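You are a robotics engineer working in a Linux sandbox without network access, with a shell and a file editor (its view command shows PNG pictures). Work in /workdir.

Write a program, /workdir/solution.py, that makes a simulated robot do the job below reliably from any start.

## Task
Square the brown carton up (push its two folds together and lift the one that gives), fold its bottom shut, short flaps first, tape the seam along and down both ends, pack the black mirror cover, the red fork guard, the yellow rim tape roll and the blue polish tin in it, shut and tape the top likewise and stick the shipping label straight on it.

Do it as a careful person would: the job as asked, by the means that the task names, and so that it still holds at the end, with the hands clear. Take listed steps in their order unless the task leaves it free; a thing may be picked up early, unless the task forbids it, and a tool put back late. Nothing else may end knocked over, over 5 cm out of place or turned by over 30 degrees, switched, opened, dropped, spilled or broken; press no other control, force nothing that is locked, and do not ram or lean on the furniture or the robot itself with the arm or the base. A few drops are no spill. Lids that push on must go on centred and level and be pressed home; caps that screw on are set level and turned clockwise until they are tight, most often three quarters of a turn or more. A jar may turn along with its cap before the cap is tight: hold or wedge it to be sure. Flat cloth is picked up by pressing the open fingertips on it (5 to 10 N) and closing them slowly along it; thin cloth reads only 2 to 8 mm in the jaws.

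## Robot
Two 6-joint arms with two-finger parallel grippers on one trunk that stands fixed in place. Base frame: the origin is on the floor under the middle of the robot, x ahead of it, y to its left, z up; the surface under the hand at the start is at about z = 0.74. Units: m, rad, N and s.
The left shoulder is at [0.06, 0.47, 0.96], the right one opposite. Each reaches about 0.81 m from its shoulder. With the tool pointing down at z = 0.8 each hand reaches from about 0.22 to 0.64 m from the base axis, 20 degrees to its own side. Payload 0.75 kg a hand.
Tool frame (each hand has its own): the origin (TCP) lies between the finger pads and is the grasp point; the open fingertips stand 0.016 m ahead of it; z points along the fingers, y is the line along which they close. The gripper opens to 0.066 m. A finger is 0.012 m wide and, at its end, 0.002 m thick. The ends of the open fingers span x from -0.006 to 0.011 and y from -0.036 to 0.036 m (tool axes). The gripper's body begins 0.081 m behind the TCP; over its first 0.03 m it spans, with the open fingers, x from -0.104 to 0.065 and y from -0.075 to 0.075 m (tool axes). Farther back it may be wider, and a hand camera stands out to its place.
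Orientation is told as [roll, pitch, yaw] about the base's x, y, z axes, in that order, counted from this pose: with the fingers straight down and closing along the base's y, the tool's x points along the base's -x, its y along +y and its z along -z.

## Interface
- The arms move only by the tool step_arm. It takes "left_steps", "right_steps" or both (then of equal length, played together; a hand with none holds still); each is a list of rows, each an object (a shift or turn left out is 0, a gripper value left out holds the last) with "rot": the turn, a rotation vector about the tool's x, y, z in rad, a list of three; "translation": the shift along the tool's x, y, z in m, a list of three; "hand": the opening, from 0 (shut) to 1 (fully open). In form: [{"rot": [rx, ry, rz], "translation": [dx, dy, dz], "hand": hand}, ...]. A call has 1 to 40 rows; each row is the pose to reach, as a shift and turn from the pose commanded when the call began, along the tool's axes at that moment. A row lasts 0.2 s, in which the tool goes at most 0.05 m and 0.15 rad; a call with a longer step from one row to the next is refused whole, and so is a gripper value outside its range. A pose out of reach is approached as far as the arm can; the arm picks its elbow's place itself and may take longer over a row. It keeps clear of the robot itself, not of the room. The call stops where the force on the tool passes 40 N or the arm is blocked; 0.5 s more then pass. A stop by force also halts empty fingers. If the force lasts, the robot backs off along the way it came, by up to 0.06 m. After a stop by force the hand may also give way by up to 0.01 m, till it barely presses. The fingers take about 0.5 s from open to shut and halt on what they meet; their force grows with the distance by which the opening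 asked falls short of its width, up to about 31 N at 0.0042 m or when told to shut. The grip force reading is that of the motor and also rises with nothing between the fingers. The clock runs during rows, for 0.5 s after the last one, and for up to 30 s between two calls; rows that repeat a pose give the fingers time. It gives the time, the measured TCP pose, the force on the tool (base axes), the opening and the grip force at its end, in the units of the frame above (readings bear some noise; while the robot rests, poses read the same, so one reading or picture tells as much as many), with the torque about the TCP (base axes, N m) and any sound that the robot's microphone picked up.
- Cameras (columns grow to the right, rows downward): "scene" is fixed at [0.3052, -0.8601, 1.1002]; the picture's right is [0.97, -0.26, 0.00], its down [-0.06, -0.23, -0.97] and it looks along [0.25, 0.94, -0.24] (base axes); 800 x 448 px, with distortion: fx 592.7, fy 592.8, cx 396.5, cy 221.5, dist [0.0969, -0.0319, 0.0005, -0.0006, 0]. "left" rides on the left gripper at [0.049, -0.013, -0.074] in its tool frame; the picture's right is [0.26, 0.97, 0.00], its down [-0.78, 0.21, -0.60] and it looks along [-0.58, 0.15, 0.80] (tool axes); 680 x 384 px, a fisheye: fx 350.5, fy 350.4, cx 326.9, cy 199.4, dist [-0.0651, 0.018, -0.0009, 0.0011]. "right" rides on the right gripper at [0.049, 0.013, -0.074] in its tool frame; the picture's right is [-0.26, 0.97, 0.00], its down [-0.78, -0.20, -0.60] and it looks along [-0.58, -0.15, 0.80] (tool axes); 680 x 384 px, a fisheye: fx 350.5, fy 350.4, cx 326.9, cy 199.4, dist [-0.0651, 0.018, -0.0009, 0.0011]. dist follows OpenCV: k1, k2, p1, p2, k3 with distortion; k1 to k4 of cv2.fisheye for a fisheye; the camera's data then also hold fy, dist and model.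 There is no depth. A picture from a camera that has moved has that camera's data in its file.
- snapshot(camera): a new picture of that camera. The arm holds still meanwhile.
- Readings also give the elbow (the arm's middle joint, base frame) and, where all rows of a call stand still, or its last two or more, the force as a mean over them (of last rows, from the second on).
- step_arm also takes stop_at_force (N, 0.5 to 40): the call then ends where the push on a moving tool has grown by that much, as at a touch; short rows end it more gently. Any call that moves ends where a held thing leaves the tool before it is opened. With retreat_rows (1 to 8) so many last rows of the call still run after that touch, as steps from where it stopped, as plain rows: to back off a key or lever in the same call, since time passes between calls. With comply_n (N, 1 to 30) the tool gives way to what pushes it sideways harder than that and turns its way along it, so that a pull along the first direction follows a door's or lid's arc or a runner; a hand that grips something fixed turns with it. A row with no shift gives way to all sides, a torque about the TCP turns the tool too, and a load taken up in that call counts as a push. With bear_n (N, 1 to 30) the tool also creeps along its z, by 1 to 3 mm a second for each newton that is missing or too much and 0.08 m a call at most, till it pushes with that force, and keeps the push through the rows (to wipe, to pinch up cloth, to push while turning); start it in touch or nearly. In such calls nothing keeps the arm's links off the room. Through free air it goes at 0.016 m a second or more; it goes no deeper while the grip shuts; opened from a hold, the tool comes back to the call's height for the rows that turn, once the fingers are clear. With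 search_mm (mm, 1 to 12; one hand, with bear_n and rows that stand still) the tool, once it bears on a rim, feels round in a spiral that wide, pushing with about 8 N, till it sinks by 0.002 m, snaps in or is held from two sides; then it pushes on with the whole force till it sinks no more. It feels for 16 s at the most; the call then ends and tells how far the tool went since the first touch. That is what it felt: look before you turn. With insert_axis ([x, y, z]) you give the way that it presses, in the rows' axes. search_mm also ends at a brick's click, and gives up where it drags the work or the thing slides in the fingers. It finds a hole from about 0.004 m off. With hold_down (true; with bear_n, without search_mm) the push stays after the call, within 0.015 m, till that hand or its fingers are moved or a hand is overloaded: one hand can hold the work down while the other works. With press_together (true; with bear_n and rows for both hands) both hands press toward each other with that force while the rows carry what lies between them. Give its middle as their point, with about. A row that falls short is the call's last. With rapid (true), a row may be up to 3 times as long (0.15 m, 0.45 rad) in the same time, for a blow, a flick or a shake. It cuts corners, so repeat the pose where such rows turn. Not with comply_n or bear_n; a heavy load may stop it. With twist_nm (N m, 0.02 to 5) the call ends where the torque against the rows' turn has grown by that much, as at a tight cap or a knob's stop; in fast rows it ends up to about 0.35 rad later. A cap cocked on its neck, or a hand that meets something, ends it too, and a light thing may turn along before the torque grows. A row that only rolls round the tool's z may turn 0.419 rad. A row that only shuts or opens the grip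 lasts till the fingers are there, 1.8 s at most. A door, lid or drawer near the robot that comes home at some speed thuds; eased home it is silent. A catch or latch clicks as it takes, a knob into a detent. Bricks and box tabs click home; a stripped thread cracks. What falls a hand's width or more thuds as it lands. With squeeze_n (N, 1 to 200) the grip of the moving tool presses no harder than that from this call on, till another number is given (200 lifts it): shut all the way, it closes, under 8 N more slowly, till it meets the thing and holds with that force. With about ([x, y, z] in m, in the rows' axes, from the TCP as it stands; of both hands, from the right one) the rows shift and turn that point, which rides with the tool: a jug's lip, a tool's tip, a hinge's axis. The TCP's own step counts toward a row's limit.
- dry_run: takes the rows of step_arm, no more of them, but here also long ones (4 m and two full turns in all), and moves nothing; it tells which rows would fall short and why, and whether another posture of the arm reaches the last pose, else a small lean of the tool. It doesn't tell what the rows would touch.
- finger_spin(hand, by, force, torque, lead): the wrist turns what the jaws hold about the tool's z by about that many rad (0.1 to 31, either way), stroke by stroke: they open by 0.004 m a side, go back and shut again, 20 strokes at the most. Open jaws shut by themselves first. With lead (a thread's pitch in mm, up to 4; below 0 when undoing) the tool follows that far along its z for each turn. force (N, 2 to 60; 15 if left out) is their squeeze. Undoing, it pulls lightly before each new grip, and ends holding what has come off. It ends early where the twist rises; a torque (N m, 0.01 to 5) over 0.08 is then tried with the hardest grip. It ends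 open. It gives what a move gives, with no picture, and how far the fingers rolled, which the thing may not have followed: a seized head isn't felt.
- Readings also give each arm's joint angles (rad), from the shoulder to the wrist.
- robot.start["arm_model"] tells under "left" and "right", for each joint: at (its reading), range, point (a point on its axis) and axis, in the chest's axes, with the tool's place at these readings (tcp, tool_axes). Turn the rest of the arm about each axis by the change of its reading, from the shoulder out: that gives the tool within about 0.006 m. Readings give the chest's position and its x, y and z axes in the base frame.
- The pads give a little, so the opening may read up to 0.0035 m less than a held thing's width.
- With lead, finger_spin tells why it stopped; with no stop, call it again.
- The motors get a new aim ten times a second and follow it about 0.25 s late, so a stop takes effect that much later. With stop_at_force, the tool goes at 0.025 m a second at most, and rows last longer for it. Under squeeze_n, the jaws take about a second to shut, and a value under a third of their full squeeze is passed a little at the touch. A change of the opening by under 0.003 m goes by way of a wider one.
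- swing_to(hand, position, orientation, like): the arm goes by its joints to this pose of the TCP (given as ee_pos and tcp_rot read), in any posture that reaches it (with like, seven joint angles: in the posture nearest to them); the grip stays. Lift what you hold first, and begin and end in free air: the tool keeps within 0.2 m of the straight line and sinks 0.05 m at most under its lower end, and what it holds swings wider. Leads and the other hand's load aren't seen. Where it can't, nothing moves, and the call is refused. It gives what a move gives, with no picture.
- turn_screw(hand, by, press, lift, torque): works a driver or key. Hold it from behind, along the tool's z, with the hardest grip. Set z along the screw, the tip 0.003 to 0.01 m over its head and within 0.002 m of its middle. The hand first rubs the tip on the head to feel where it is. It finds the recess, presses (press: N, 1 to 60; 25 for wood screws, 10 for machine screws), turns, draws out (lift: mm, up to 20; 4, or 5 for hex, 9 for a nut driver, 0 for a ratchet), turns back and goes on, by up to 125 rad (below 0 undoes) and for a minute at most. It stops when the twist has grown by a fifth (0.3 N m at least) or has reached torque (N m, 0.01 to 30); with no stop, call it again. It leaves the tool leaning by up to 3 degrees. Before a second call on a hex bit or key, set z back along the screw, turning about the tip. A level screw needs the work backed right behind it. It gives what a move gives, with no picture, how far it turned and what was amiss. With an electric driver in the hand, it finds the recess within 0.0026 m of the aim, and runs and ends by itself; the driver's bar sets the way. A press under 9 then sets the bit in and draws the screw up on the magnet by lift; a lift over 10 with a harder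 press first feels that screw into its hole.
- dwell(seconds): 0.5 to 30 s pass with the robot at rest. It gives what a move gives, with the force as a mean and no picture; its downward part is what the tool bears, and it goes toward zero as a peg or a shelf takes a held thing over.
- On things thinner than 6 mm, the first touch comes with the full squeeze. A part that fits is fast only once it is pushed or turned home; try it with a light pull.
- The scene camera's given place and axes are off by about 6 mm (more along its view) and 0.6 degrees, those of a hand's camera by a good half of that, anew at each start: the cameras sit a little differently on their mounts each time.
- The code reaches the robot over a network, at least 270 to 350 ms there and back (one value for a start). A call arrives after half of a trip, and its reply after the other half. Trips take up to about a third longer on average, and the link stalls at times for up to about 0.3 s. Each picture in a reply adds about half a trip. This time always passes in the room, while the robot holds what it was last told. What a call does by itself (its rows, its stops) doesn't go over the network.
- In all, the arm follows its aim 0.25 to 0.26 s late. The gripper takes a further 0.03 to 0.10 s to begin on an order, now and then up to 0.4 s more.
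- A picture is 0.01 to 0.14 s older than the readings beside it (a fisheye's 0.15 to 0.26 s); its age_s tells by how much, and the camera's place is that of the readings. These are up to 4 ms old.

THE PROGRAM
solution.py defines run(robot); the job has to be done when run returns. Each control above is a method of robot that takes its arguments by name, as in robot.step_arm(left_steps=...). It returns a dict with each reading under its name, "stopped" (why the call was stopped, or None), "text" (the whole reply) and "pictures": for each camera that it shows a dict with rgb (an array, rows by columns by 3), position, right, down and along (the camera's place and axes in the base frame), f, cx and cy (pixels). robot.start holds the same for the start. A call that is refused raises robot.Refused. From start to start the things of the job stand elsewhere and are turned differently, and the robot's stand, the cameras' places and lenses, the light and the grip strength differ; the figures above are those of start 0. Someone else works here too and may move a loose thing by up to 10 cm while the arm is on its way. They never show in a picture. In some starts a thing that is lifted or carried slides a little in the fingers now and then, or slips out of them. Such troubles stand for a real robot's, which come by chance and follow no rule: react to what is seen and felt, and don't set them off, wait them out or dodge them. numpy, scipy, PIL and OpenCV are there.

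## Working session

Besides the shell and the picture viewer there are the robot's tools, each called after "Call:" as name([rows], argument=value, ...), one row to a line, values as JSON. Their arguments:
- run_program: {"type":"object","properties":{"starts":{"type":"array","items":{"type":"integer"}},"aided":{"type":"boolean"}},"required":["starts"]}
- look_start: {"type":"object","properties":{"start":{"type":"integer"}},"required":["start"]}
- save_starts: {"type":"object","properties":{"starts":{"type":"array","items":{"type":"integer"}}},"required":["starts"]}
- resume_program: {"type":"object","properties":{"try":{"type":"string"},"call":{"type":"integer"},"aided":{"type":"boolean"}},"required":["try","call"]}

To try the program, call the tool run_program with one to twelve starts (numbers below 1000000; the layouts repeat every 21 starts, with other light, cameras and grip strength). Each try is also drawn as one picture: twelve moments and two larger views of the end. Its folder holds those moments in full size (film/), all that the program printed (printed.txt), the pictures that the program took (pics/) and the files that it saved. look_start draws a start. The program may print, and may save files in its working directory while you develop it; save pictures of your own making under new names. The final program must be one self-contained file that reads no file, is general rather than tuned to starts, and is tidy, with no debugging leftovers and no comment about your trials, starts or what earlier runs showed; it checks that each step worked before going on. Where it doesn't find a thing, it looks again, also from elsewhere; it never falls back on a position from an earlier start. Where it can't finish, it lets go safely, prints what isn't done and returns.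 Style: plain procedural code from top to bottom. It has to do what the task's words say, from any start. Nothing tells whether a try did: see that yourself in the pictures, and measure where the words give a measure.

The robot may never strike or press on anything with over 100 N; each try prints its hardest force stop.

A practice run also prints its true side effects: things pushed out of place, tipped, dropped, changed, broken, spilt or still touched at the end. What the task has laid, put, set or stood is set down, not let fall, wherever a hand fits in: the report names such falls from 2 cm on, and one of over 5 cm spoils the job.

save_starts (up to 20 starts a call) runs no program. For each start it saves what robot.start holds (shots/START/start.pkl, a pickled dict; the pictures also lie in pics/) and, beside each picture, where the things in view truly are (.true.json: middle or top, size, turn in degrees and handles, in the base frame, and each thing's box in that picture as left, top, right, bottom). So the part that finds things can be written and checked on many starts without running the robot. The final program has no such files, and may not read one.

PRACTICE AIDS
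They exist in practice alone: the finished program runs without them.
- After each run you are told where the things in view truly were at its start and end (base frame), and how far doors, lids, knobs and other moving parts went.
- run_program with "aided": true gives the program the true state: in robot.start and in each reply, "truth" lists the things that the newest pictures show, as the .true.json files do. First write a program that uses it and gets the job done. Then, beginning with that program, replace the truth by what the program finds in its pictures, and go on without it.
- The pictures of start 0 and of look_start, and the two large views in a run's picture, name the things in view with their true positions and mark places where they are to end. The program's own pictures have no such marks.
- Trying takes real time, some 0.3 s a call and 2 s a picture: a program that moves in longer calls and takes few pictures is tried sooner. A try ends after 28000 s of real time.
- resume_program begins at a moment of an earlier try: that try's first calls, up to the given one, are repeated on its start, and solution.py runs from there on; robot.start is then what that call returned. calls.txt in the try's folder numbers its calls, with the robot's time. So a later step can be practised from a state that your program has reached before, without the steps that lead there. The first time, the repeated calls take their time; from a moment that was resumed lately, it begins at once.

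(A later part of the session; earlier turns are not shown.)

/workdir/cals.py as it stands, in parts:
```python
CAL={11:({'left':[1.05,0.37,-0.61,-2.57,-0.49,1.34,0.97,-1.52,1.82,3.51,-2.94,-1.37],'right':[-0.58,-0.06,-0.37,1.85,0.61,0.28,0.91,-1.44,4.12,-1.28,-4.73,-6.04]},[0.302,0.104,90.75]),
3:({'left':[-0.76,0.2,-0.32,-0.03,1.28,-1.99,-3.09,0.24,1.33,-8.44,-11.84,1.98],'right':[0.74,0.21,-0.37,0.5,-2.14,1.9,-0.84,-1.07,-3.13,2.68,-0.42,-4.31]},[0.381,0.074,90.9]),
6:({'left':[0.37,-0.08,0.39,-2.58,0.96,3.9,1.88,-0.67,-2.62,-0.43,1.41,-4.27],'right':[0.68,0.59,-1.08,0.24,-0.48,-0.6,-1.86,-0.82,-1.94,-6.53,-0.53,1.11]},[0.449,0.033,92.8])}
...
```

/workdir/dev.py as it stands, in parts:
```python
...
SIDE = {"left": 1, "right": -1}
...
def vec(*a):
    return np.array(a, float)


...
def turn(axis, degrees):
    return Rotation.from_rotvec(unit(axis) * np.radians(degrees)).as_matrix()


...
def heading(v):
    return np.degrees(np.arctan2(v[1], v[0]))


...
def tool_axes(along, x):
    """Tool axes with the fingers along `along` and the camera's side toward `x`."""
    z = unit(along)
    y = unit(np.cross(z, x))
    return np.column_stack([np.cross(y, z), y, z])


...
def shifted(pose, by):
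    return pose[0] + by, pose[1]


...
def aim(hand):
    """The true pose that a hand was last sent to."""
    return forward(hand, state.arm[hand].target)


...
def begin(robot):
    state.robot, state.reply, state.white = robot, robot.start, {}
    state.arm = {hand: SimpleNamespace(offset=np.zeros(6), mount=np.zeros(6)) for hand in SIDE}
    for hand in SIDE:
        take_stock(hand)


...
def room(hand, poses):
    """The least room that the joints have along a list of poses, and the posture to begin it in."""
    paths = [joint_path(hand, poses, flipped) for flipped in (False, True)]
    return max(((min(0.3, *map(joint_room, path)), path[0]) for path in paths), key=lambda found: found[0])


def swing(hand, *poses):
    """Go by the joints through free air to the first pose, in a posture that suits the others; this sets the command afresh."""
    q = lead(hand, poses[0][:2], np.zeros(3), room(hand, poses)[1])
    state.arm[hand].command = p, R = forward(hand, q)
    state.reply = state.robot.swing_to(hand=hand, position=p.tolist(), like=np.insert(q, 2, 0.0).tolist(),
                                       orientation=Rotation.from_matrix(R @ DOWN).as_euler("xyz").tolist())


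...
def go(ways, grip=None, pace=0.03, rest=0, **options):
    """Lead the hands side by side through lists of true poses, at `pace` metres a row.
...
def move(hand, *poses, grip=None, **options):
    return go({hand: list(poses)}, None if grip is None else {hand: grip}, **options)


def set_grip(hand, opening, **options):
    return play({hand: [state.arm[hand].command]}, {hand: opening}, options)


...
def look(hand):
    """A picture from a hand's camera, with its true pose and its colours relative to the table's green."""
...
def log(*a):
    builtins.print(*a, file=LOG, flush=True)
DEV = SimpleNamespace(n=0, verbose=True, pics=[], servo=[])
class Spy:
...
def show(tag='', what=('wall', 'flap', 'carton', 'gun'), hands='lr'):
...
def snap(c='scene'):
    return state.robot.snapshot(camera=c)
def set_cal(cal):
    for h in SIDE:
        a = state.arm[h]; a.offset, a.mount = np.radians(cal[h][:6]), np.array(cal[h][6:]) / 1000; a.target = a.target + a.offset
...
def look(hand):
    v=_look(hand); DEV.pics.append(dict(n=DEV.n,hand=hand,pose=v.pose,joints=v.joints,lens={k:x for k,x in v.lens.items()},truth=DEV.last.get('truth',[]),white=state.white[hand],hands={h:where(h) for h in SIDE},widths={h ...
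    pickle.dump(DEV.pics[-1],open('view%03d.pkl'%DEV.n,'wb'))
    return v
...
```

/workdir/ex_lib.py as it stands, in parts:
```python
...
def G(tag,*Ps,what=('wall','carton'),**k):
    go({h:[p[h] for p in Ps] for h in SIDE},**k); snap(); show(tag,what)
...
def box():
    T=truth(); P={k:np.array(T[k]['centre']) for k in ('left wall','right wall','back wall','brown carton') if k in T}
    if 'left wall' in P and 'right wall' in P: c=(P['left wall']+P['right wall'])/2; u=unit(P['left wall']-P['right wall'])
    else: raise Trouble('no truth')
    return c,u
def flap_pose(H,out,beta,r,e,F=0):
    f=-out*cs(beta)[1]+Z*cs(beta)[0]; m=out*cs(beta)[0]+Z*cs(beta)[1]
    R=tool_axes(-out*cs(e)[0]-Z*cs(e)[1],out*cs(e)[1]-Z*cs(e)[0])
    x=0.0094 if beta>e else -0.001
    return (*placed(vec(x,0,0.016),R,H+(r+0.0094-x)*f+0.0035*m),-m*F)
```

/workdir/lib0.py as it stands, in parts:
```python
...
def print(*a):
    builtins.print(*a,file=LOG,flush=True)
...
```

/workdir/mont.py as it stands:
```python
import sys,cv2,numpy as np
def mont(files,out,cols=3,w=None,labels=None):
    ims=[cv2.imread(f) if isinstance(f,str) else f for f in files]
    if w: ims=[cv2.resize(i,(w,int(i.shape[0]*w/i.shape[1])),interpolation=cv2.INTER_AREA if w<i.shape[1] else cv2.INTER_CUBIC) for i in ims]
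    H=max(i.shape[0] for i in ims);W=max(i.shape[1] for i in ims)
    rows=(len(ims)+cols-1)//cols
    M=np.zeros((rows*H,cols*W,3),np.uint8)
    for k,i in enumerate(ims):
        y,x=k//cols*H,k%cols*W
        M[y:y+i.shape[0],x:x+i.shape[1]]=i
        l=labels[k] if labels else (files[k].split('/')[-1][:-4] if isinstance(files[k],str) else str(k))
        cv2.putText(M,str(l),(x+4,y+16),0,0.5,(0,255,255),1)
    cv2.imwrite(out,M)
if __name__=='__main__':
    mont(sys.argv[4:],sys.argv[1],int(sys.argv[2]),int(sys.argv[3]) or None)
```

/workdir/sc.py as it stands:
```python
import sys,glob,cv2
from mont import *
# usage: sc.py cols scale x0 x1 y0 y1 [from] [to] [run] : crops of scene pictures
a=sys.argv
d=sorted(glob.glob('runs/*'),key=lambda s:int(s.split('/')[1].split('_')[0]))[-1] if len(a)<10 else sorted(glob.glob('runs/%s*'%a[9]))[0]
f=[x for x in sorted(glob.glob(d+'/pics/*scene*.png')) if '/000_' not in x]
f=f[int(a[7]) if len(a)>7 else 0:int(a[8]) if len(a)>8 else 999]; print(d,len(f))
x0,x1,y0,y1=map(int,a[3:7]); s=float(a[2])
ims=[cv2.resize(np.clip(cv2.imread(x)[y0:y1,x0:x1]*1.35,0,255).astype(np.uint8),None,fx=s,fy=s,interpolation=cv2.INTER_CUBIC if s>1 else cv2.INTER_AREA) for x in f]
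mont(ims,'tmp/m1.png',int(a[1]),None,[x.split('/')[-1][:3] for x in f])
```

View /workdir/tmp/m1.png

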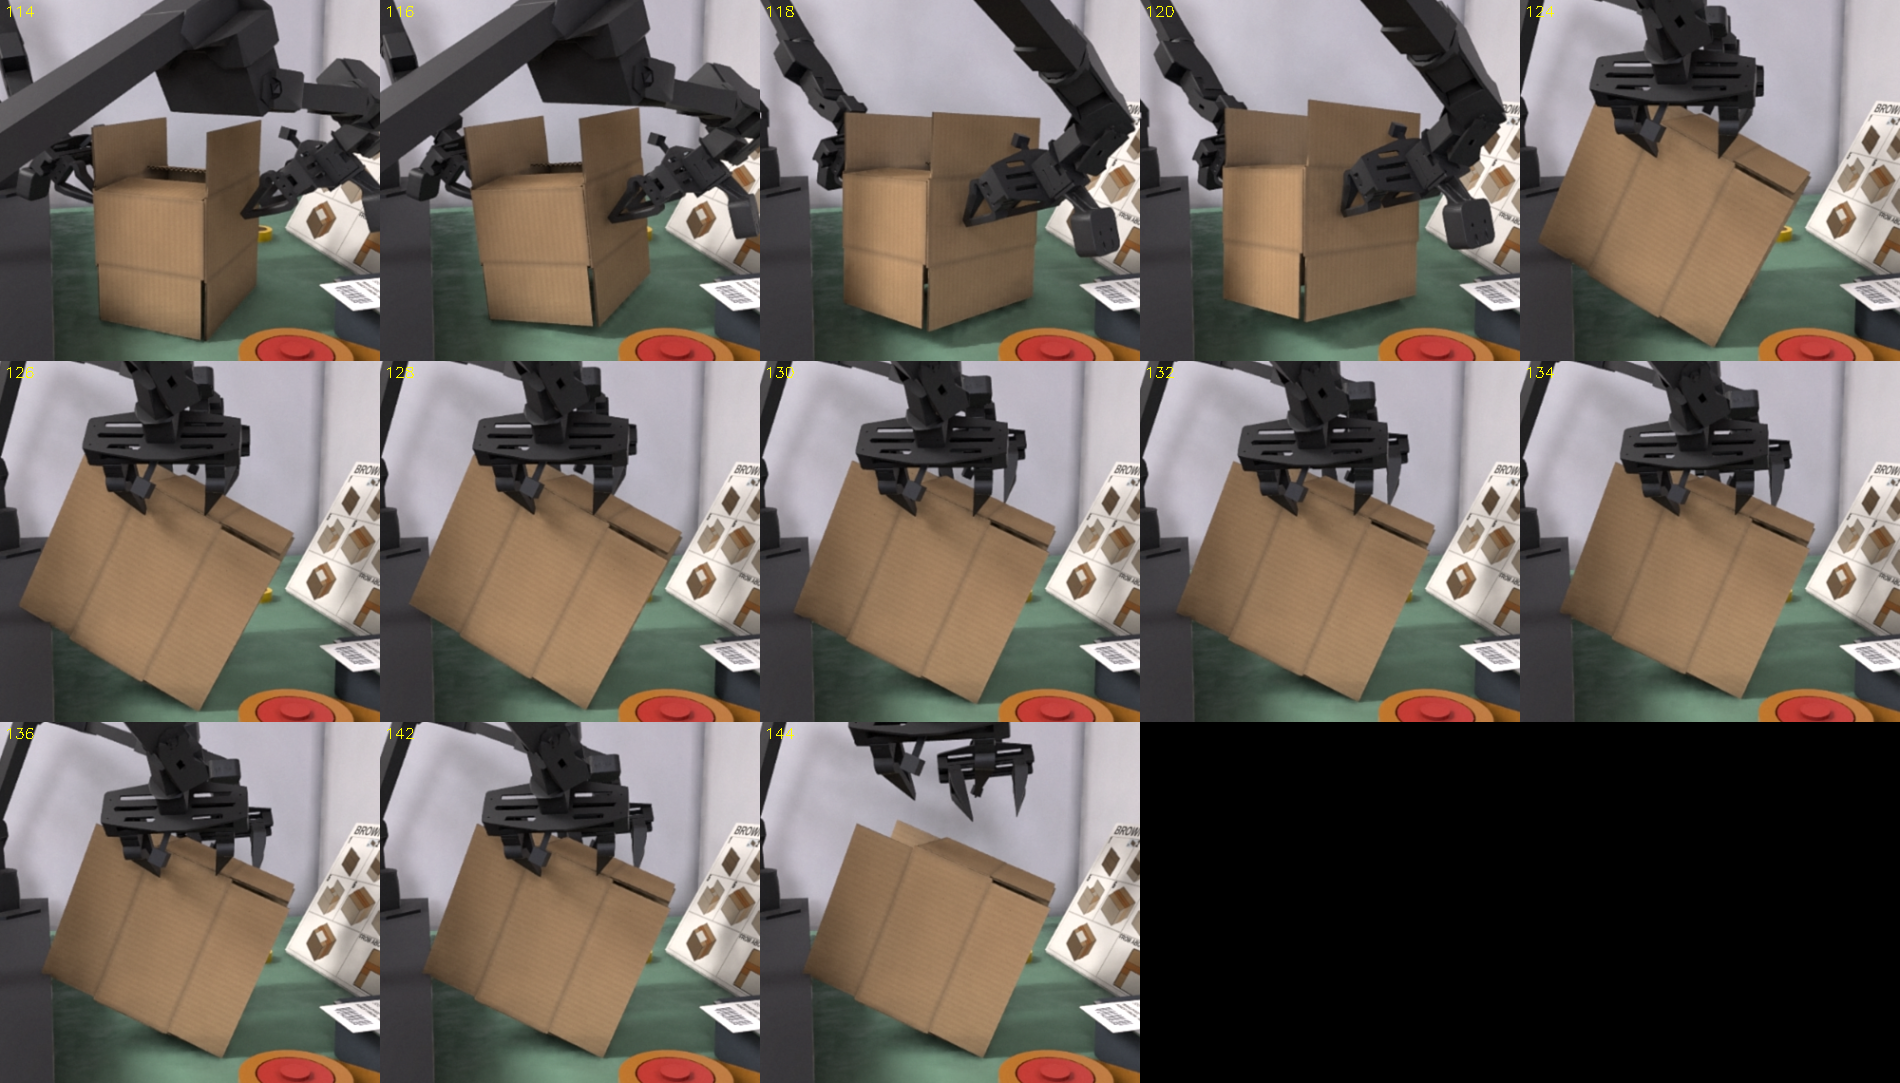

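```bash
cd /workdir && cat src/a_base.py src/z_dev.py
```

```text
from types import SimpleNamespace

import cv2
import numpy as np
from scipy.optimize import least_squares
from scipy.spatial.transform import Rotation

X, Y, Z = np.eye(3)
SIDE = {"left": 1, "right": -1}
TABLE = 0.74
DOWN = np.diag([-1.0, 1.0, -1.0])        # tool axes with the fingers straight down
JOINT_RANGE = np.array([[-3.0, 3.0], [-1.78, 1.19], [0.33, 3.07], [-3.0, 3.0], [-1.8, 2.16], [-3.0, 3.0]])
FRICTION = np.radians([0.25, 0.48, 0.47, 0.12, 0.11, 0.28])     # how far each joint trails its command
STIFFNESS = np.array([66.0, 220.0, 195.0, 45.0, 80.0, 8.0])     # N m per rad
SAG = np.array([0.0, 6.8, 6.0, 2.0, 2.0, 0.0])                  # N at the tool that each joint's servo does not carry

state = SimpleNamespace()


class Trouble(Exception):
    """A step that did not work and cannot be mended."""


# ---------------------------------------------------------------- geometry

def vec(*a):
    return np.array(a, float)


def unit(v):
    return np.asarray(v, float) / np.linalg.norm(v)


def turn(axis, degrees):
    return Rotation.from_rotvec(unit(axis) * np.radians(degrees)).as_matrix()


def rotvec(R):
    return Rotation.from_matrix(R).as_rotvec()


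def from_rotvec(v):
    return Rotation.from_rotvec(v).as_matrix()


def heading(v):
    return np.degrees(np.arctan2(v[1], v[0]))


def wrap(degrees, period=360):
    return (degrees + period / 2) % period - period / 2


def tool_axes(along, x):
    """Tool axes with the fingers along `along` and the camera's side toward `x`."""
    z = unit(along)
    y = unit(np.cross(z, x))
    return np.column_stack([np.cross(y, z), y, z])


def between(a, b, t):
    return a[0] + (b[0] - a[0]) * t, a[1] @ from_rotvec(rotvec(a[1].T @ b[1]) * t)


def placed(point, R, target):
    """The tool pose with axes R that has `point` (tool frame) at `target`."""
    return target - R @ point, R


def shifted(pose, by):
    return pose[0] + by, pose[1]


# ---------------------------------------------------------------- kinematics

def spin_z(a):
    return np.array([[np.cos(a), -np.sin(a), 0], [np.sin(a), np.cos(a), 0], [0, 0, 1]])


def spin_y(a):
    return np.array([[np.cos(a), 0, np.sin(a)], [0, 1, 0], [-np.sin(a), 0, np.cos(a)]])


def forward(hand, q):
    s = SIDE[hand]
    R = spin_z(-s * q[0]) @ spin_y(q[1])
    p = vec(0.06, 0.47 * s, 0.96) + R @ vec(0.0595, 0, 0.3)
    R = R @ spin_y(q[2])
    p = p + 0.3 * R[:, 2]
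    R = R @ spin_z(-s * q[3]) @ spin_y(q[4]) @ spin_z(-s * q[5])
    return p + 0.1997 * R[:, 2], R


def inverse(hand, pose, near=None):
    """Joint angles for a pose (the arm stretched where it is too far), wrist posture nearest to `near`."""
    p, R = pose
    s = SIDE[hand]
    w = p - 0.1997 * R[:, 2] - vec(0.06, 0.47 * s, 0.96)
    waist, out = np.arctan2(w[1], w[0]), np.hypot(w[0], w[1])
    upper, crank = np.hypot(0.0595, 0.3), np.arctan2(0.0595, 0.3)
    bend = np.arccos(np.clip((w @ w - upper ** 2 - 0.09) / (0.6 * upper), -1, 1))
    shoulder = np.arctan2(out, w[2]) - np.arctan2(0.3 * np.sin(bend), upper + 0.3 * np.cos(bend)) - crank
    M = (spin_z(waist) @ spin_y(shoulder + bend + crank)).T @ R
    q = vec(-s * waist, shoulder, bend + crank, -s * np.arctan2(M[1, 2], M[0, 2]),
            np.arccos(np.clip(M[2, 2], -1, 1)), -s * np.arctan2(M[2, 1], -M[2, 0]))
    if near is None:
        return q
    options = [q, q * vec(1, 1, 1, 1, -1, 1) + vec(0, 0, 0, np.pi, 0, np.pi)]
    options = [near + wrap(o - near, 2 * np.pi) for o in options]
    return min(options, key=lambda o: np.abs(o - near).sum())


def strain(hand, q, force):
    """How far the command must lead each joint to carry the arm and to push with this force."""
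    p = forward(hand, q)[0]
    levers = np.array([forward(hand, q + 1e-5 * e)[0] - p for e in np.eye(6)]) / 1e-5
    return (levers @ force + levers[:, 2] * SAG) / STIFFNESS


def joint_room(q):
    """How far the joints are from their ends; below 0 the pose is out of reach."""
    return min((q - JOINT_RANGE[:, 0]).min(), (JOINT_RANGE[:, 1] - q).min())


# ---------------------------------------------------------------- motion

def read_joints(hand):
    reply = state.reply
    pose = np.array(reply[hand + "_ee_pos"]), Rotation.from_euler("xyz", reply[hand + "_tcp_rot"]).as_matrix() @ DOWN
    return inverse(hand, pose, np.delete(np.array(reply[hand + "_joint angles"]), 2))


def where(hand):
    """The true pose of a hand."""
    return forward(hand, read_joints(hand) + state.arm[hand].offset)


def aim(hand):
    """The true pose that a hand was last sent to."""
    return forward(hand, state.arm[hand].target)


def width(hand):
    return state.reply[hand + "_width"]


def begin(robot):
    state.robot, state.reply, state.white = robot, robot.start, {}
    state.arm = {hand: SimpleNamespace(offset=np.zeros(6), mount=np.zeros(6)) for hand in SIDE}
    for hand in SIDE:
        take_stock(hand)


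def take_stock(hand):
    """Take the place where the arm has come to rest as its aim and its command."""
    arm = state.arm[hand]
    arm.command = forward(hand, read_joints(hand))
    arm.target = read_joints(hand) + arm.offset
    arm.strain, arm.way, arm.push = np.zeros(6), np.zeros(6), np.zeros(3)


def lead(hand, pose, push, near=None):
    """The command that brings the soft joints to a true pose, pushing with a force there."""
    arm = state.arm[hand]
    q = inverse(hand, pose, near)
    bend = strain(hand, q, push)
    arm.way = np.clip(arm.way + (q + bend - arm.target - arm.strain) / np.radians(0.12), -1, 1)
    arm.target, arm.strain, arm.push = q, bend, push
    return q + bend - arm.offset + FRICTION * arm.way


def joint_path(hand, poses, flipped):
    """Joint angles along a list of poses, begun with the wrist bent one way or the other."""
    q = inverse(hand, poses[0][:2])
    if flipped:
        q = wrap(q * vec(1, 1, 1, 1, -1, 1) + vec(0, 0, 0, np.pi, 0, np.pi), 2 * np.pi)
    path = [q]
    for a, b in zip(poses, poses[1:]):
        parts = 1 + int(np.linalg.norm(rotvec(a[1].T @ b[1])) / 0.2 + np.linalg.norm(b[0] - a[0]) / 0.06)
        for t in np.linspace(0, 1, parts + 1)[1:]:
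            path.append(inverse(hand, between(a, b, t), path[-1]))
    return path


def room(hand, poses):
    """The least room that the joints have along a list of poses, and the posture to begin it in."""
    paths = [joint_path(hand, poses, flipped) for flipped in (False, True)]
    return max(((min(0.3, *map(joint_room, path)), path[0]) for path in paths), key=lambda found: found[0])


def swing(hand, *poses):
    """Go by the joints through free air to the first pose, in a posture that suits the others; this sets the command afresh."""
    q = lead(hand, poses[0][:2], np.zeros(3), room(hand, poses)[1])
    state.arm[hand].command = p, R = forward(hand, q)
    state.reply = state.robot.swing_to(hand=hand, position=p.tolist(), like=np.insert(q, 2, 0.0).tolist(),
                                       orientation=Rotation.from_matrix(R @ DOWN).as_euler("xyz").tolist())


def play(commands, grip, options):
    """Send commanded poses as rows. Returns False where the robot stopped short of them."""
    for first in range(0, len(next(iter(commands.values()))), 40):
        steps = {}
        for hand, poses in commands.items():
            p0, R0 = state.arm[hand].command
            opening = {"hand": grip[hand]} if hand in grip else {}
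            steps[hand + "_steps"] = [dict(rot=rotvec(R0.T @ R).tolist(), translation=(R0.T @ (p - p0)).tolist(), **opening)
                                      for p, R in poses[first:first + 40]]
            state.arm[hand].command = poses[first:first + 40][-1]
        state.reply = state.robot.step_arm(**steps, **options)
        if state.reply["stopped"] or "out of reach" in state.reply["text"]:
            for hand in commands:
                take_stock(hand)
            return False
    return True


def go(ways, grip=None, pace=0.03, rest=0, **options):
    """Lead the hands side by side through lists of true poses, at `pace` metres a row.

    A pose may have a third member, the force with which the tool is to push there."""
    ways = {hand: [(*aim(hand), state.arm[hand].push)] + [(*pose, np.zeros(3))[:3] for pose in way] for hand, way in ways.items()}
    commands = {hand: [] for hand in ways}
    for k in range(1, len(next(iter(ways.values())))):
        legs = {hand: way[k - 1:k + 1] for hand, way in ways.items()}
        rows = max(max((np.linalg.norm(b[0] - a[0]) + 0.002 * np.linalg.norm(b[2] - a[2])) / pace,
                       np.linalg.norm(rotvec(a[1].T @ b[1])) / min(0.11, 6 * pace)) for a, b in legs.values())
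        for t in np.linspace(0, 1, max(1, int(np.ceil(rows - 1e-6))) + 1)[1:]:
            steps = {hand: (commands[hand][-1] if commands[hand] else state.arm[hand].command,
                            forward(hand, lead(hand, between(a, b, t), a[2] + (b[2] - a[2]) * t, state.arm[hand].target)))
                     for hand, (a, b) in legs.items()}
            parts = 1 + int(max(max(np.linalg.norm(b[0] - a[0]) / 0.048, np.linalg.norm(rotvec(a[1].T @ b[1])) / 0.145)
                                for a, b in steps.values()))
            for hand, (a, b) in steps.items():
                commands[hand] += [between(a, b, (i + 1) / parts) for i in range(parts)]
    return play({hand: poses + poses[-1:] * rest for hand, poses in commands.items()}, grip or {}, options)


def move(hand, *poses, grip=None, **options):
    return go({hand: list(poses)}, None if grip is None else {hand: grip}, **options)


def set_grip(hand, opening, **options):
    return play({hand: [state.arm[hand].command]}, {hand: opening}, options)


# ================= DEV ONLY
import builtins, pickle, time
np.set_printoptions(precision=3, suppress=True, linewidth=170)
LOG = open('log.txt', 'w') if __name__ != 'dev' else None
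def log(*a):
    builtins.print(*a, file=LOG, flush=True)
DEV = SimpleNamespace(n=0, verbose=True, pics=[], servo=[])
class Spy:
    def __init__(self, robot): self.r = robot; self.start = robot.start; self.Refused = robot.Refused
    def __getattr__(self, name):
        def call(**kw):
            r = getattr(self.r, name)(**kw); DEV.n += 1; DEV.last = r
            extra = [l for l in r['text'].split('\n') if not l.startswith(('t:', 'left_', 'right_', 'chest', 'left joints', 'right joints', 'taken', 'stops so far'))]
            if extra and name != 'snapshot': log('   !! #%d' % DEV.n, extra)
            return r
        return call
def truth(r=None):
    return {t['name'].replace('brown carton ', ''): t for t in (r or DEV.last).get('truth', [])}
def show(tag='', what=('wall', 'flap', 'carton', 'gun'), hands='lr'):
    out = []
    for n, t in sorted(truth().items()):
        if not any(w in n for w in what): continue
        if 'now' in t: out.append('%s %d' % (''.join(w[0] for w in n.split()).upper(), t['now']))
        else: out.append('%s %s y%d t%s' % (n.split()[-1], t.get('centre', t.get('top')), t['yaw'], t.get('tilt')))
    hs = []
    for h in SIDE:
        if h[0] in hands: hs.append('%s e%s F%s w%.0f' % (h[0].upper(), ((where(h)[0] - aim(h)[0]) * 1000).round(0).astype(int), np.round(state.reply[h + '_ft_force']).astype(int), width(h) * 1000))
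    log('#%d %s' % (DEV.n, tag), ' '.join(hs), '|', ', '.join(out))
def snap(c='scene'):
    return state.robot.snapshot(camera=c)
def set_cal(cal):
    for h in SIDE:
        a = state.arm[h]; a.offset, a.mount = np.radians(cal[h][:6]), np.array(cal[h][6:]) / 1000; a.target = a.target + a.offset
def get_cal():
    return {h: np.r_[np.degrees(state.arm[h].offset), state.arm[h].mount * 1000].round(2).tolist() for h in SIDE}

_play=play
def play(c,g,o):
    r=_play(c,g,o)
    if r:
        for h in c:
            a=state.arm[h]; DEV.servo.append((h,read_joints(h),inverse(h,a.command,a.target),a.way.copy(),np.r_[state.reply[h+'_ft_force'],state.reply[h+'_moment']]))
        pickle.dump(DEV.servo,open('servo.pkl','wb'))
    return r
_look=look
def look(hand):
    v=_look(hand); DEV.pics.append(dict(n=DEV.n,hand=hand,pose=v.pose,joints=v.joints,lens={k:x for k,x in v.lens.items()},truth=DEV.last.get('truth',[]),white=state.white[hand],hands={h:where(h) for h in SIDE},widths={h:width(h) for h in SIDE}))
    pickle.dump(DEV.pics[-1],open('view%03d.pkl'%DEV.n,'wb'))
    return v
def load_view(f):
    d=pickle.load(open(f,'rb')); v=SimpleNamespace(**d)
    v.rgb = cv2.GaussianBlur(v.lens["rgb"].astype(np.float32), (0, 0), 0.8)
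    logs = np.log(cv2.GaussianBlur(v.rgb, (0, 0), 0.9) + 4)
    v.tone = (np.dstack([logs[..., 0] - logs[..., 1], logs[..., 2] - logs[..., 1], logs[..., 1]])-v.white).astype(np.float32)
    v.T={t['name'].replace('brown carton ', ''): t for t in v.truth}
    return v
def cs(d): return np.cos(np.radians(d)),np.sin(np.radians(d))
def theta():
    T=truth()
    for n in ('right wall','left wall'):
        if n in T: return T[n]['now']
    return 180-T['back wall']['now'] if 'back wall' in T else -1
def tips(opening):
    return np.array([[x,s*(0.033*opening+t),0.016] for x in(-0.001,0.0094) for s in(1,-1) for t in (0,0.002)])
def onfloor(point,R,p,opening):
    """point above p, lowest fingertip corner at p's height"""
    pose=placed(point,R,p); low=(tips(opening)@R.T)[:,2].min()+pose[0][2]
    return pose[0]+Z*(p[2]-low),R
```

```bash
cd /workdir && cat > exp.py <<'EOF'
def run(robot):
    begin(Spy(robot)); DEV.last=robot.start; set_cal(CAL[3][0])
    c0=vec(0.357,0.029,0.866); c1=vec(0.36,-0.03,0.866)
    W=('bottom flap','wall','carton')
    def P(t,up=0):
        n=turn(Z,141-71*t)@X; c=c0+(c1-c0)*t
        return c+n*0.077+(0.105+up)*Z,tool_axes(-Z,np.cross(Z,n))
    for h in SIDE: move(h,shifted(aim(h),0.04*Z+SIDE[h]*0.05*Y))
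    move('right',shifted(aim('right'),-0.15*Y))
    log(room('left',[P(0,0.08),P(0),P(1)]))
    swing('left',P(0,0.08),P(0),P(1))
    move('left',P(0),grip=1); snap(); show('down',W)
    set_grip('left',0); snap(); show('grip',W)
    move('left',*[P(t,0.002) for t in (0.25,0.5,0.75,1)],pace=0.012); snap(); show('turned',W)
    set_grip('left',1); move('left',P(1,0.08)); snap(); show('up',W)
    c,u=box(); n=turn(Z,90)@u; n=n*np.sign(n[1]); log(c,heading(n))
    def P(b,r=0.05,F=1,up=0*Z): return {h:flap_pose(c+s*n*0.075+0.051*Z+up,s*n,b,r,45,F*np.interp(b,[0,90],[0.5,3])) for h,s in SIDE.items()}
    for h in SIDE: swing(h,P(-30,0.06,up=0.07*Z,F=0)[h],P(0)[h],P(90)[h])
    G('near',P(-15,F=0),what=W)
    G('15',P(0),P(15),pace=0.008,what=W)
    for b in (30,45,60,75,90):
        G(str(b),P(b),pace=0.008,what=W,rest=1)
    look('left'); look('right')
    robot.dwell(seconds=30)
    G('back',*[P(b,F=0) for b in (75,60,45,30)],pace=0.01,what=W)
    go({h:[shifted(aim(h),s*0.03*n+0.08*Z)] for h,s in SIDE.items()}); snap(); show('up',W); look('left'); look('right'); show('',W)
EOF
./mk
```

```text
(no output)
```

Call:
resume_program(try="025_start3", call=84, aided=true)

```text
start 3: the program ran to its end; ended at 315 s after 38 calls; force stops 0; side effects: none; picture: runs/027_start3/film.png
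truly, at the start (base frame, m): brown carton middle [0.38, 0.145, 0.742], turned -90.0 degrees; black mirror cover middle [0.309, 0.455, 0.755], turned -99.0 degrees; brown carton inside top [0.335, 0.145, 0.818], turned -90.0 degrees; red fork guard middle [0.476, 0.427, 0.753], turned 81.0 degrees; yellow rim tape roll middle [0.571, 0.298, 0.75], turned 113.0 degrees; blue polish tin middle [0.444, 0.308, 0.754], turned 96.0 degrees; shipping label middle [0.535, -0.185, 0.815], turned -90.0 degrees; brown carton back bottom flap middle [0.291, -0.005, 0.751], turned to 0.0 degrees (shut 90.0, open 0.0); brown carton right bottom flap middle [0.295, -0.035, 0.744], turned to -0.0 degrees (shut 90.0, open 0.0); brown carton back wall middle [0.38, -0.005, 0.751], turned to 178.0 degrees (shut 90.0, open 0.0); brown carton right wall middle [0.38, -0.035, 0.744], turned to 2.0 degrees (shut 90.0, open 0.0); brown carton front bottom flap middle [0.291, 0.145, 0.742], turned to 0.0 degrees (shut 90.0, open 0.0); brown carton left bottom flap middle [0.295, 0.175, 0.748], turned to 0.0 degrees (shut 90.0, open 0.0); brown carton back top flap middle [0.469, -0.005, 0.751], turned to 0.0 degrees (shut 90.0, open 0.0); brown carton right top flap middle [0.465, -0.035, 0.744], turned to -0.0 degrees (shut 90.0, open 0.0); brown carton left wall middle [0.38, 0.175, 0.748], turned to 2.0 degrees (shut 90.0, open 0.0)
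truly, at the end (base frame, m): brown carton middle [0.385, 0.038, 0.866], turned 160.0 degrees; black mirror cover middle [0.309, 0.455, 0.755], turned -99.0 degrees; brown carton inside top [0.359, -0.034, 0.911], turned 160.0 degrees; red fork guard middle [0.476, 0.427, 0.753], turned 81.0 degrees; yellow rim tape roll middle [0.571, 0.298, 0.75], turned 113.0 degrees; blue polish tin middle [0.444, 0.308, 0.754], turned 96.0 degrees; shipping label middle [0.535, -0.185, 0.815], turned -90.0 degrees; brown carton front bottom flap middle [0.374, 0.009, 0.94], turned to 52.9 degrees (shut 90.0, open 0.0); brown carton back bottom flap middle [0.34, -0.078, 0.941], turned to 51.6 degrees (shut 90.0, open 0.0); brown carton right bottom flap middle [0.293, -0.011, 0.915], turned to 87.8 degrees (shut 90.0, open 0.0); brown carton left bottom flap middle [0.422, -0.057, 0.915], turned to 87.9 degrees (shut 90.0, open 0.0); brown carton back wall middle [0.33, -0.106, 0.866], turned to 91.0 degrees (shut 90.0, open 0.0); brown carton right wall middle [0.257, 0.003, 0.866], turned to 89.0 degrees (shut 90.0, open 0.0); brown carton left wall middle [0.458, -0.071, 0.866], turned to 89.0 degrees (shut 90.0, open 0.0); brown carton front top flap middle [0.385, 0.037, 0.778], turned to 0.4 degrees (shut 90.0, open 0.0); brown carton back top flap middle [0.33, -0.106, 0.778], turned to 0.2 degrees (shut 90.0, open 0.0)
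truly, parts that move: brown carton back bottom flap turns from 90 (shut) to 0 (open) degrees: 0 at the start, -1.5 to 87.9 on the way, 51.6 at the end; brown carton right bottom flap turns from 90 (shut) to 0 (open) degrees: -0 at the start, -0 to 89.7 on the way, 87.8 at the end; brown carton back wall turns from 90 (shut) to 0 (open) degrees: 178 at the start, 90.3 to 178 on the way, 91 at the end; brown carton right wall turns from 90 (shut) to 0 (open) degrees: 2 at the start, 2 to 89.7 on the way, 89 at the end; brown carton front bottom flap turns from 90 (shut) to 0 (open) degrees: 0 at the start, -0.6 to 90 on the way, 52.9 at the end; brown carton left bottom flap turns from 90 (shut) to 0 (open) degrees: 0 at the start, 0 to 89.7 on the way, 87.9 at the end; brown carton back top flap turns from 90 (shut) to 0 (open) degrees: 0 at the start, -0.3 to 1.2 on the way, 0.2 at the end; brown carton right top flap turns from 90 (shut) to 0 (open) degrees: -0 at the start, -0 to -0 on the way, 0 at the end
  return _methods._mean(a, axis=axis, dtype=dtype,
  ret = um.true_divide(
```

```bash
cd /workdir && ./lg 260; python3 sc.py 5 0.95 180 580 20 400
```

```text
/workdir/runs/027_start3
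(0.3, array([ 1.027,  0.355,  1.115, -0.   ,  1.671,  1.917]))
#6 down L e[0 1 1] F[ 0 -1  1] w66 R e[ 0  0 10] F[2 3 1] w0 | BBF -1, carton [0.297, 0.075, 0.866] y-128 t90, LBF 81, RBF 86, RW 87
#8 grip L e[ 0  1 -2] F[ 1 -3  4] w2 R e[0 0 9] F[3 3 1] w0 | BBF -1, carton [0.296, 0.076, 0.866] y-129 t90, LBF 81, RBF 86, RW 87
#10 turned L e[ 1  2 -2] F[-7  8 -2] w2 R e[0 0 9] F[1 1 1] w0 | BBF -1, carton [0.386, 0.041, 0.869] y160 t91, LBF 81, RBF 86, RW 87
#13 up L e[ 1  2 -2] F[-3  5  0] w66 R e[0 0 8] F[1 2 1] w0 | BBF -1, carton [0.386, 0.042, 0.866] y160 t90, LBF 81, RBF 86, RW 87
[ 0.356 -0.029  0.866] 69.44395478041652
#17 near L e[0 0 0] F[ 1 -1  2] w66 R e[0 1 2] F[1 1 2] w0 | BBF -1, carton [0.386, 0.042, 0.866] y160 t90, LBF 81, RBF 86, RW 87
#19 15 L e[4 5 0] F[-6  8  1] w66 R e[ 4 -4  0] F[-4 -9  0] w0 | BBF 12, carton [0.387, 0.037, 0.866] y159 t90, FBF 9, LBF 81, RBF 86, RW 88
#21 30 L e[8 9 3] F[-6 13  5] w66 R e[ 6 -7  1] F[ -4 -13   2] w0 | BBF 26, carton [0.388, 0.036, 0.866] y159 t90, FBF 19, LBF 82, RBF 86, RW 89
#23 45 L e[8 6 3] F[-2  8  3] w66 R e[10 -7  2] F[ -2 -10   1] w0 | BBF 40, carton [0.389, 0.037, 0.866] y160 t90, FBF 37, LBF 85, RBF 86, RW 89
#25 60 L e[8 5 4] F[-1  8  6] w66 R e[10 -6  2] F[-3 -8  4] w0 | BBF 54, carton [0.389, 0.037, 0.866] y160 t90, FBF 51, LBF 87, RBF 87, RW 89
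#27 75 L e[8 4 3] F[2 2 7] w66 R e[10 -5  3] F[-2 -7  6] w0 | BBF 68, carton [0.389, 0.037, 0.866] y160 t90, FBF 68, LBF 88, RBF 88, RW 89
#29 90 L e[7 3 3] F[ 4 -1  7] w66 R e[ 9 -4  5] F[4 0 7] w0 | BBF 82, carton [0.389, 0.038, 0.866] y160 t90, FBF 84, LBF 89, RBF 89, RW 89
#33 back L e[ 1  0 -6] F[ 6 -6  0] w66 R e[0 1 0] F[ 4  4 -1] w0 | BBF 51, carton [0.385, 0.038, 0.866] y160 t90, FBF 52, LBF 87, RBF 87, RW 89
#35 up L e[ 1  0 -5] F[ 0  0 -3] w66 R e[0 1 0] F[-1  0 -4] w0 | BBF 51, carton [0.385, 0.038, 0.866] y160 t90, FBF 52, LBF 87, RBF 87, RW 89
#37  L e[ 1  0 -5] F[ 0  0 -3] w66 R e[0 1 0] F[-1  0 -4] w0 | BBF 51, carton [0.385, 0.038, 0.866] y160 t90, FBF 52, LBF 87, RBF 87, RW 89
numpy/_core/fromnumeric.py:3860: RuntimeWarning: Mean of empty slice.
  return _methods._mean(a, axis=axis, dtype=dtype,
numpy/_core/_methods.py:136: RuntimeWarning: invalid value encountered in divide
  ret = um.true_divide(
runs/027_start3 13
```

View /workdir/tmp/m1.png

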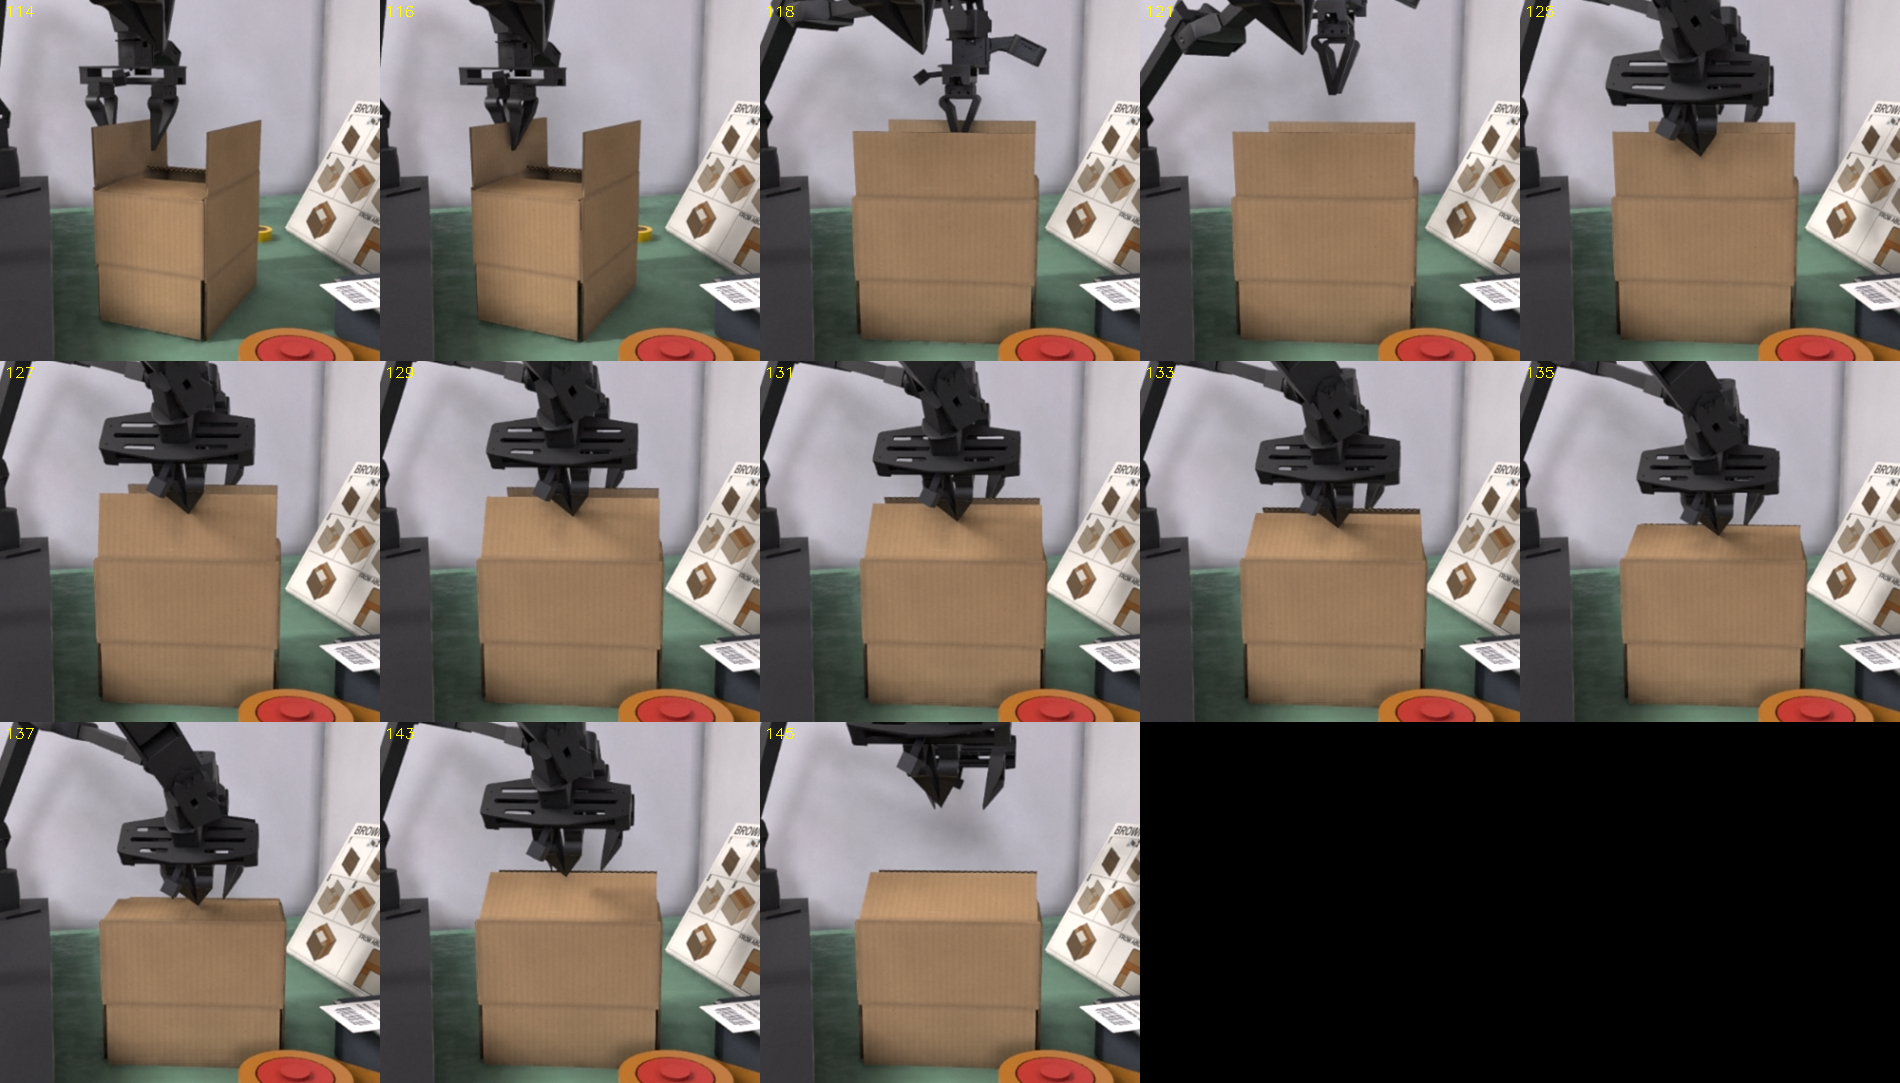

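```bash
cd /workdir && cat exp_sq.py; tail -8 runs/027_start3/calls.txt | cut -c1-200; cat t10.py; python3 -c "
import json;d=json.load(open('shots/3/pics/000_scene.true.json'))
for t in (d if isinstance(d,list) else d.get('things',d)): 
    if 'gun' in t['name'] or 'label' in t['name']: print(t)"
```

```text
def square(place):
    c=vec(place[0],place[1],TABLE); u=turn(Z,place[2])@X; n=turn(Z,-90)@u
    A=c+0.179*u; C=c-0.179*u
    def H(s,p,el,F=0*Z): return (*placed(vec(-0.001,0,0.016),tool_axes(-s*u*cs(el)[0]-Z*cs(el)[1],s*u),p),F)
    a0=A+0.005*u+0.004*Z; c0=C+0.005*u+0.0075*Z
    go({'left':[H(1,a0+0.12*Z,67)],'right':[H(-1,c0-0.015*u+0.12*Z,62)]},{'left':0.75,'right':0.75})
    go({'left':[H(1,a0+0.02*Z,67)],'right':[H(-1,c0-0.015*u+0.02*Z,62)]}); show('hover',())
    go({'left':[H(1,a0,67,-2*Z)],'right':[H(-1,c0-0.015*u,62)]},pace=0.008); show('down',())
    go({'left':[H(1,a0,67,-2*Z),H(1,a0,67,-6*u-2*Z)],'right':[H(-1,c0,62),H(-1,c0,62,6*u)]},pace=0.008); snap(); show('squeeze')
    def st(t,load=1):
        B=c0-0.0075*Z+u*(0.15*max(cs(t)[0],0)+0.01*cs(t)[1])
        a=B+0.21*u+Z*np.interp(t,[15,30,70,105],[0.004,0.007,0.011,0.04]); k=B+0.15*(-cs(t)[0]*u+cs(t)[1]*Z)+0.002*Z
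        F=unit(k-a)*min(16,4/cs(t)[1])*load
        return H(1,a,np.interp(t,[20,70,105],[67,48,25]),F-Z*np.interp(t,[10,30],[1,0])),H(-1,k,np.interp(t,[10,20,40,60,80,105],[62,66,76,83,89,92]),-F)
    def both(*ts,load=1):
        P=[st(t,load) for t in ts]
        go({'left':[p[0] for p in P],'right':[p[1] for p in P]},pace=0.012,rest=1); snap(); show('arc'+str(ts[-1]))
    both(8,15)
    both(20,30)
    both(40,50,60)
    both(70,80)
    both(90,100)
    both(105)
    both(95,85,75,load=0)
    state.robot.dwell(seconds=20); snap(); show('dwell')
def gun(robot):
    g=vec(0.364,-0.271,0.769)+vec(0.0,0,0); a=turn(Z,10)@X; b=np.cross(Z,a)
    el=52
    Rt=tool_axes(vec(cs(el)[0],0,-cs(el)[1]),-X); pt=vec(-0.036,-0.015,-0.003)
    def tool(Rg,o): return o+Rg@pt,Rg@Rt
    Rg=np.column_stack([a,b,Z]); P=tool(Rg,g)
    move('right',shifted(P,0.12*Z),grip=1); move('right',P,pace=0.015); snap(); show('down',('gun',),'r')
    set_grip('right',0); snap(); show('grip',('gun',),'r')
    move('right',(*shifted(P,0.15*Z),3*Z),pace=0.015,rest=3); look('right'); snap(); show('lift',('gun',),'r'); log(truth().get('red tape gun'))
    RL=tool_axes(vec(0,-cs(60)[0],-cs(60)[1]),Y); pl=placed(vec(0.0094,0,0.016),RL,vec(0.37,0.19,0.749))
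    move('left',shifted(pl,0.08*Z),grip=1); move('left',(*pl,-8*Z),pace=0.015)
    roller=vec(0.150,-0.044,0)
    def work(x,z,al,F=0*Z):
        aa=vec(cs(al)[1],0,-cs(al)[0]); Rg=np.column_stack([aa,np.cross(-Y,aa),-Y])
        return (*tool(Rg,vec(x,0.02,z+0.012)-Rg@roller),F+3*Z)
    def step(tag,*P,pace=0.01):
        move('right',*P,pace=pace,rest=2); look('left'); snap(); show(tag,('gun','carton'),'r'); log('    ',truth().get('red tape gun',{}).get('handles'),state.reply['right_moment'])
    step('over',work(0.47,0.85,30),pace=0.02)
    step('near',work(0.47,0.77,30))
    step('press',work(0.47,0.752,30,-6*Z))
    step('drag',work(0.42,0.752,30,-6*Z))
    step('drag',work(0.36,0.752,30,-6*Z))
    step('lift',work(0.33,0.78,30))
    step('tilt',work(0.33,0.78,-10))
    step('tilt',work(0.32,0.765,-35))
    step('away',work(0.30,0.85,-20))
def run(robot):
    k=which(robot); place=boot(robot,k)
    if k==6: square(place)
    else: gun(robot)
115 277.7 s snapshot
116 308.7 s dwell
117 311.2 s step_arm
118 311.5 s snapshot
119 313.1 s step_arm
120 313.4 s snapshot
121 314.0 s snapshot
122 314.5 s snapshot
from dev import *
exec(open('ex_lib.py').read())
def path(c,hd,zt,a0,a1):
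    d=turn(Z,hd)@X; c=vec(c[0],c[1],zt)
    return [gunpose(c-d*0.14-0.03*Z,d,a0),gunpose(c-d*0.117-0.05*Z,d,a0),gunpose(c-d*0.115+0.01*Z,d,a0),gunpose(c+0.012*Z,d,(a0+a1)/2),gunpose(c+d*0.115+0.01*Z,d,a1),gunpose(c+d*0.117-0.06*Z,d,a1)]
for zt in (0.916,0.841):
  for a0,a1 in ((-10,55),(-30,75)):
    print('zt',zt,a0,a1)
    for x in (0.3,0.35,0.4):
        for y in (-0.08,-0.03,0.02,0.07):
            print(x,y,' '.join('%5.2f'%room('right',path((x,y),hd,zt,a0,a1))[0] for hd in range(110,251,10)))
print(list(range(110,251,10)))
{'name': 'shipping label', 'centre': [0.535, -0.185, 0.815], 'size': [0.076, 0.114, 0.0], 'yaw': -90.0, 'tilt': 0, 'foot_top_z': [0.814, 0.816], 'box': [517, 309, 653, 348]}
```

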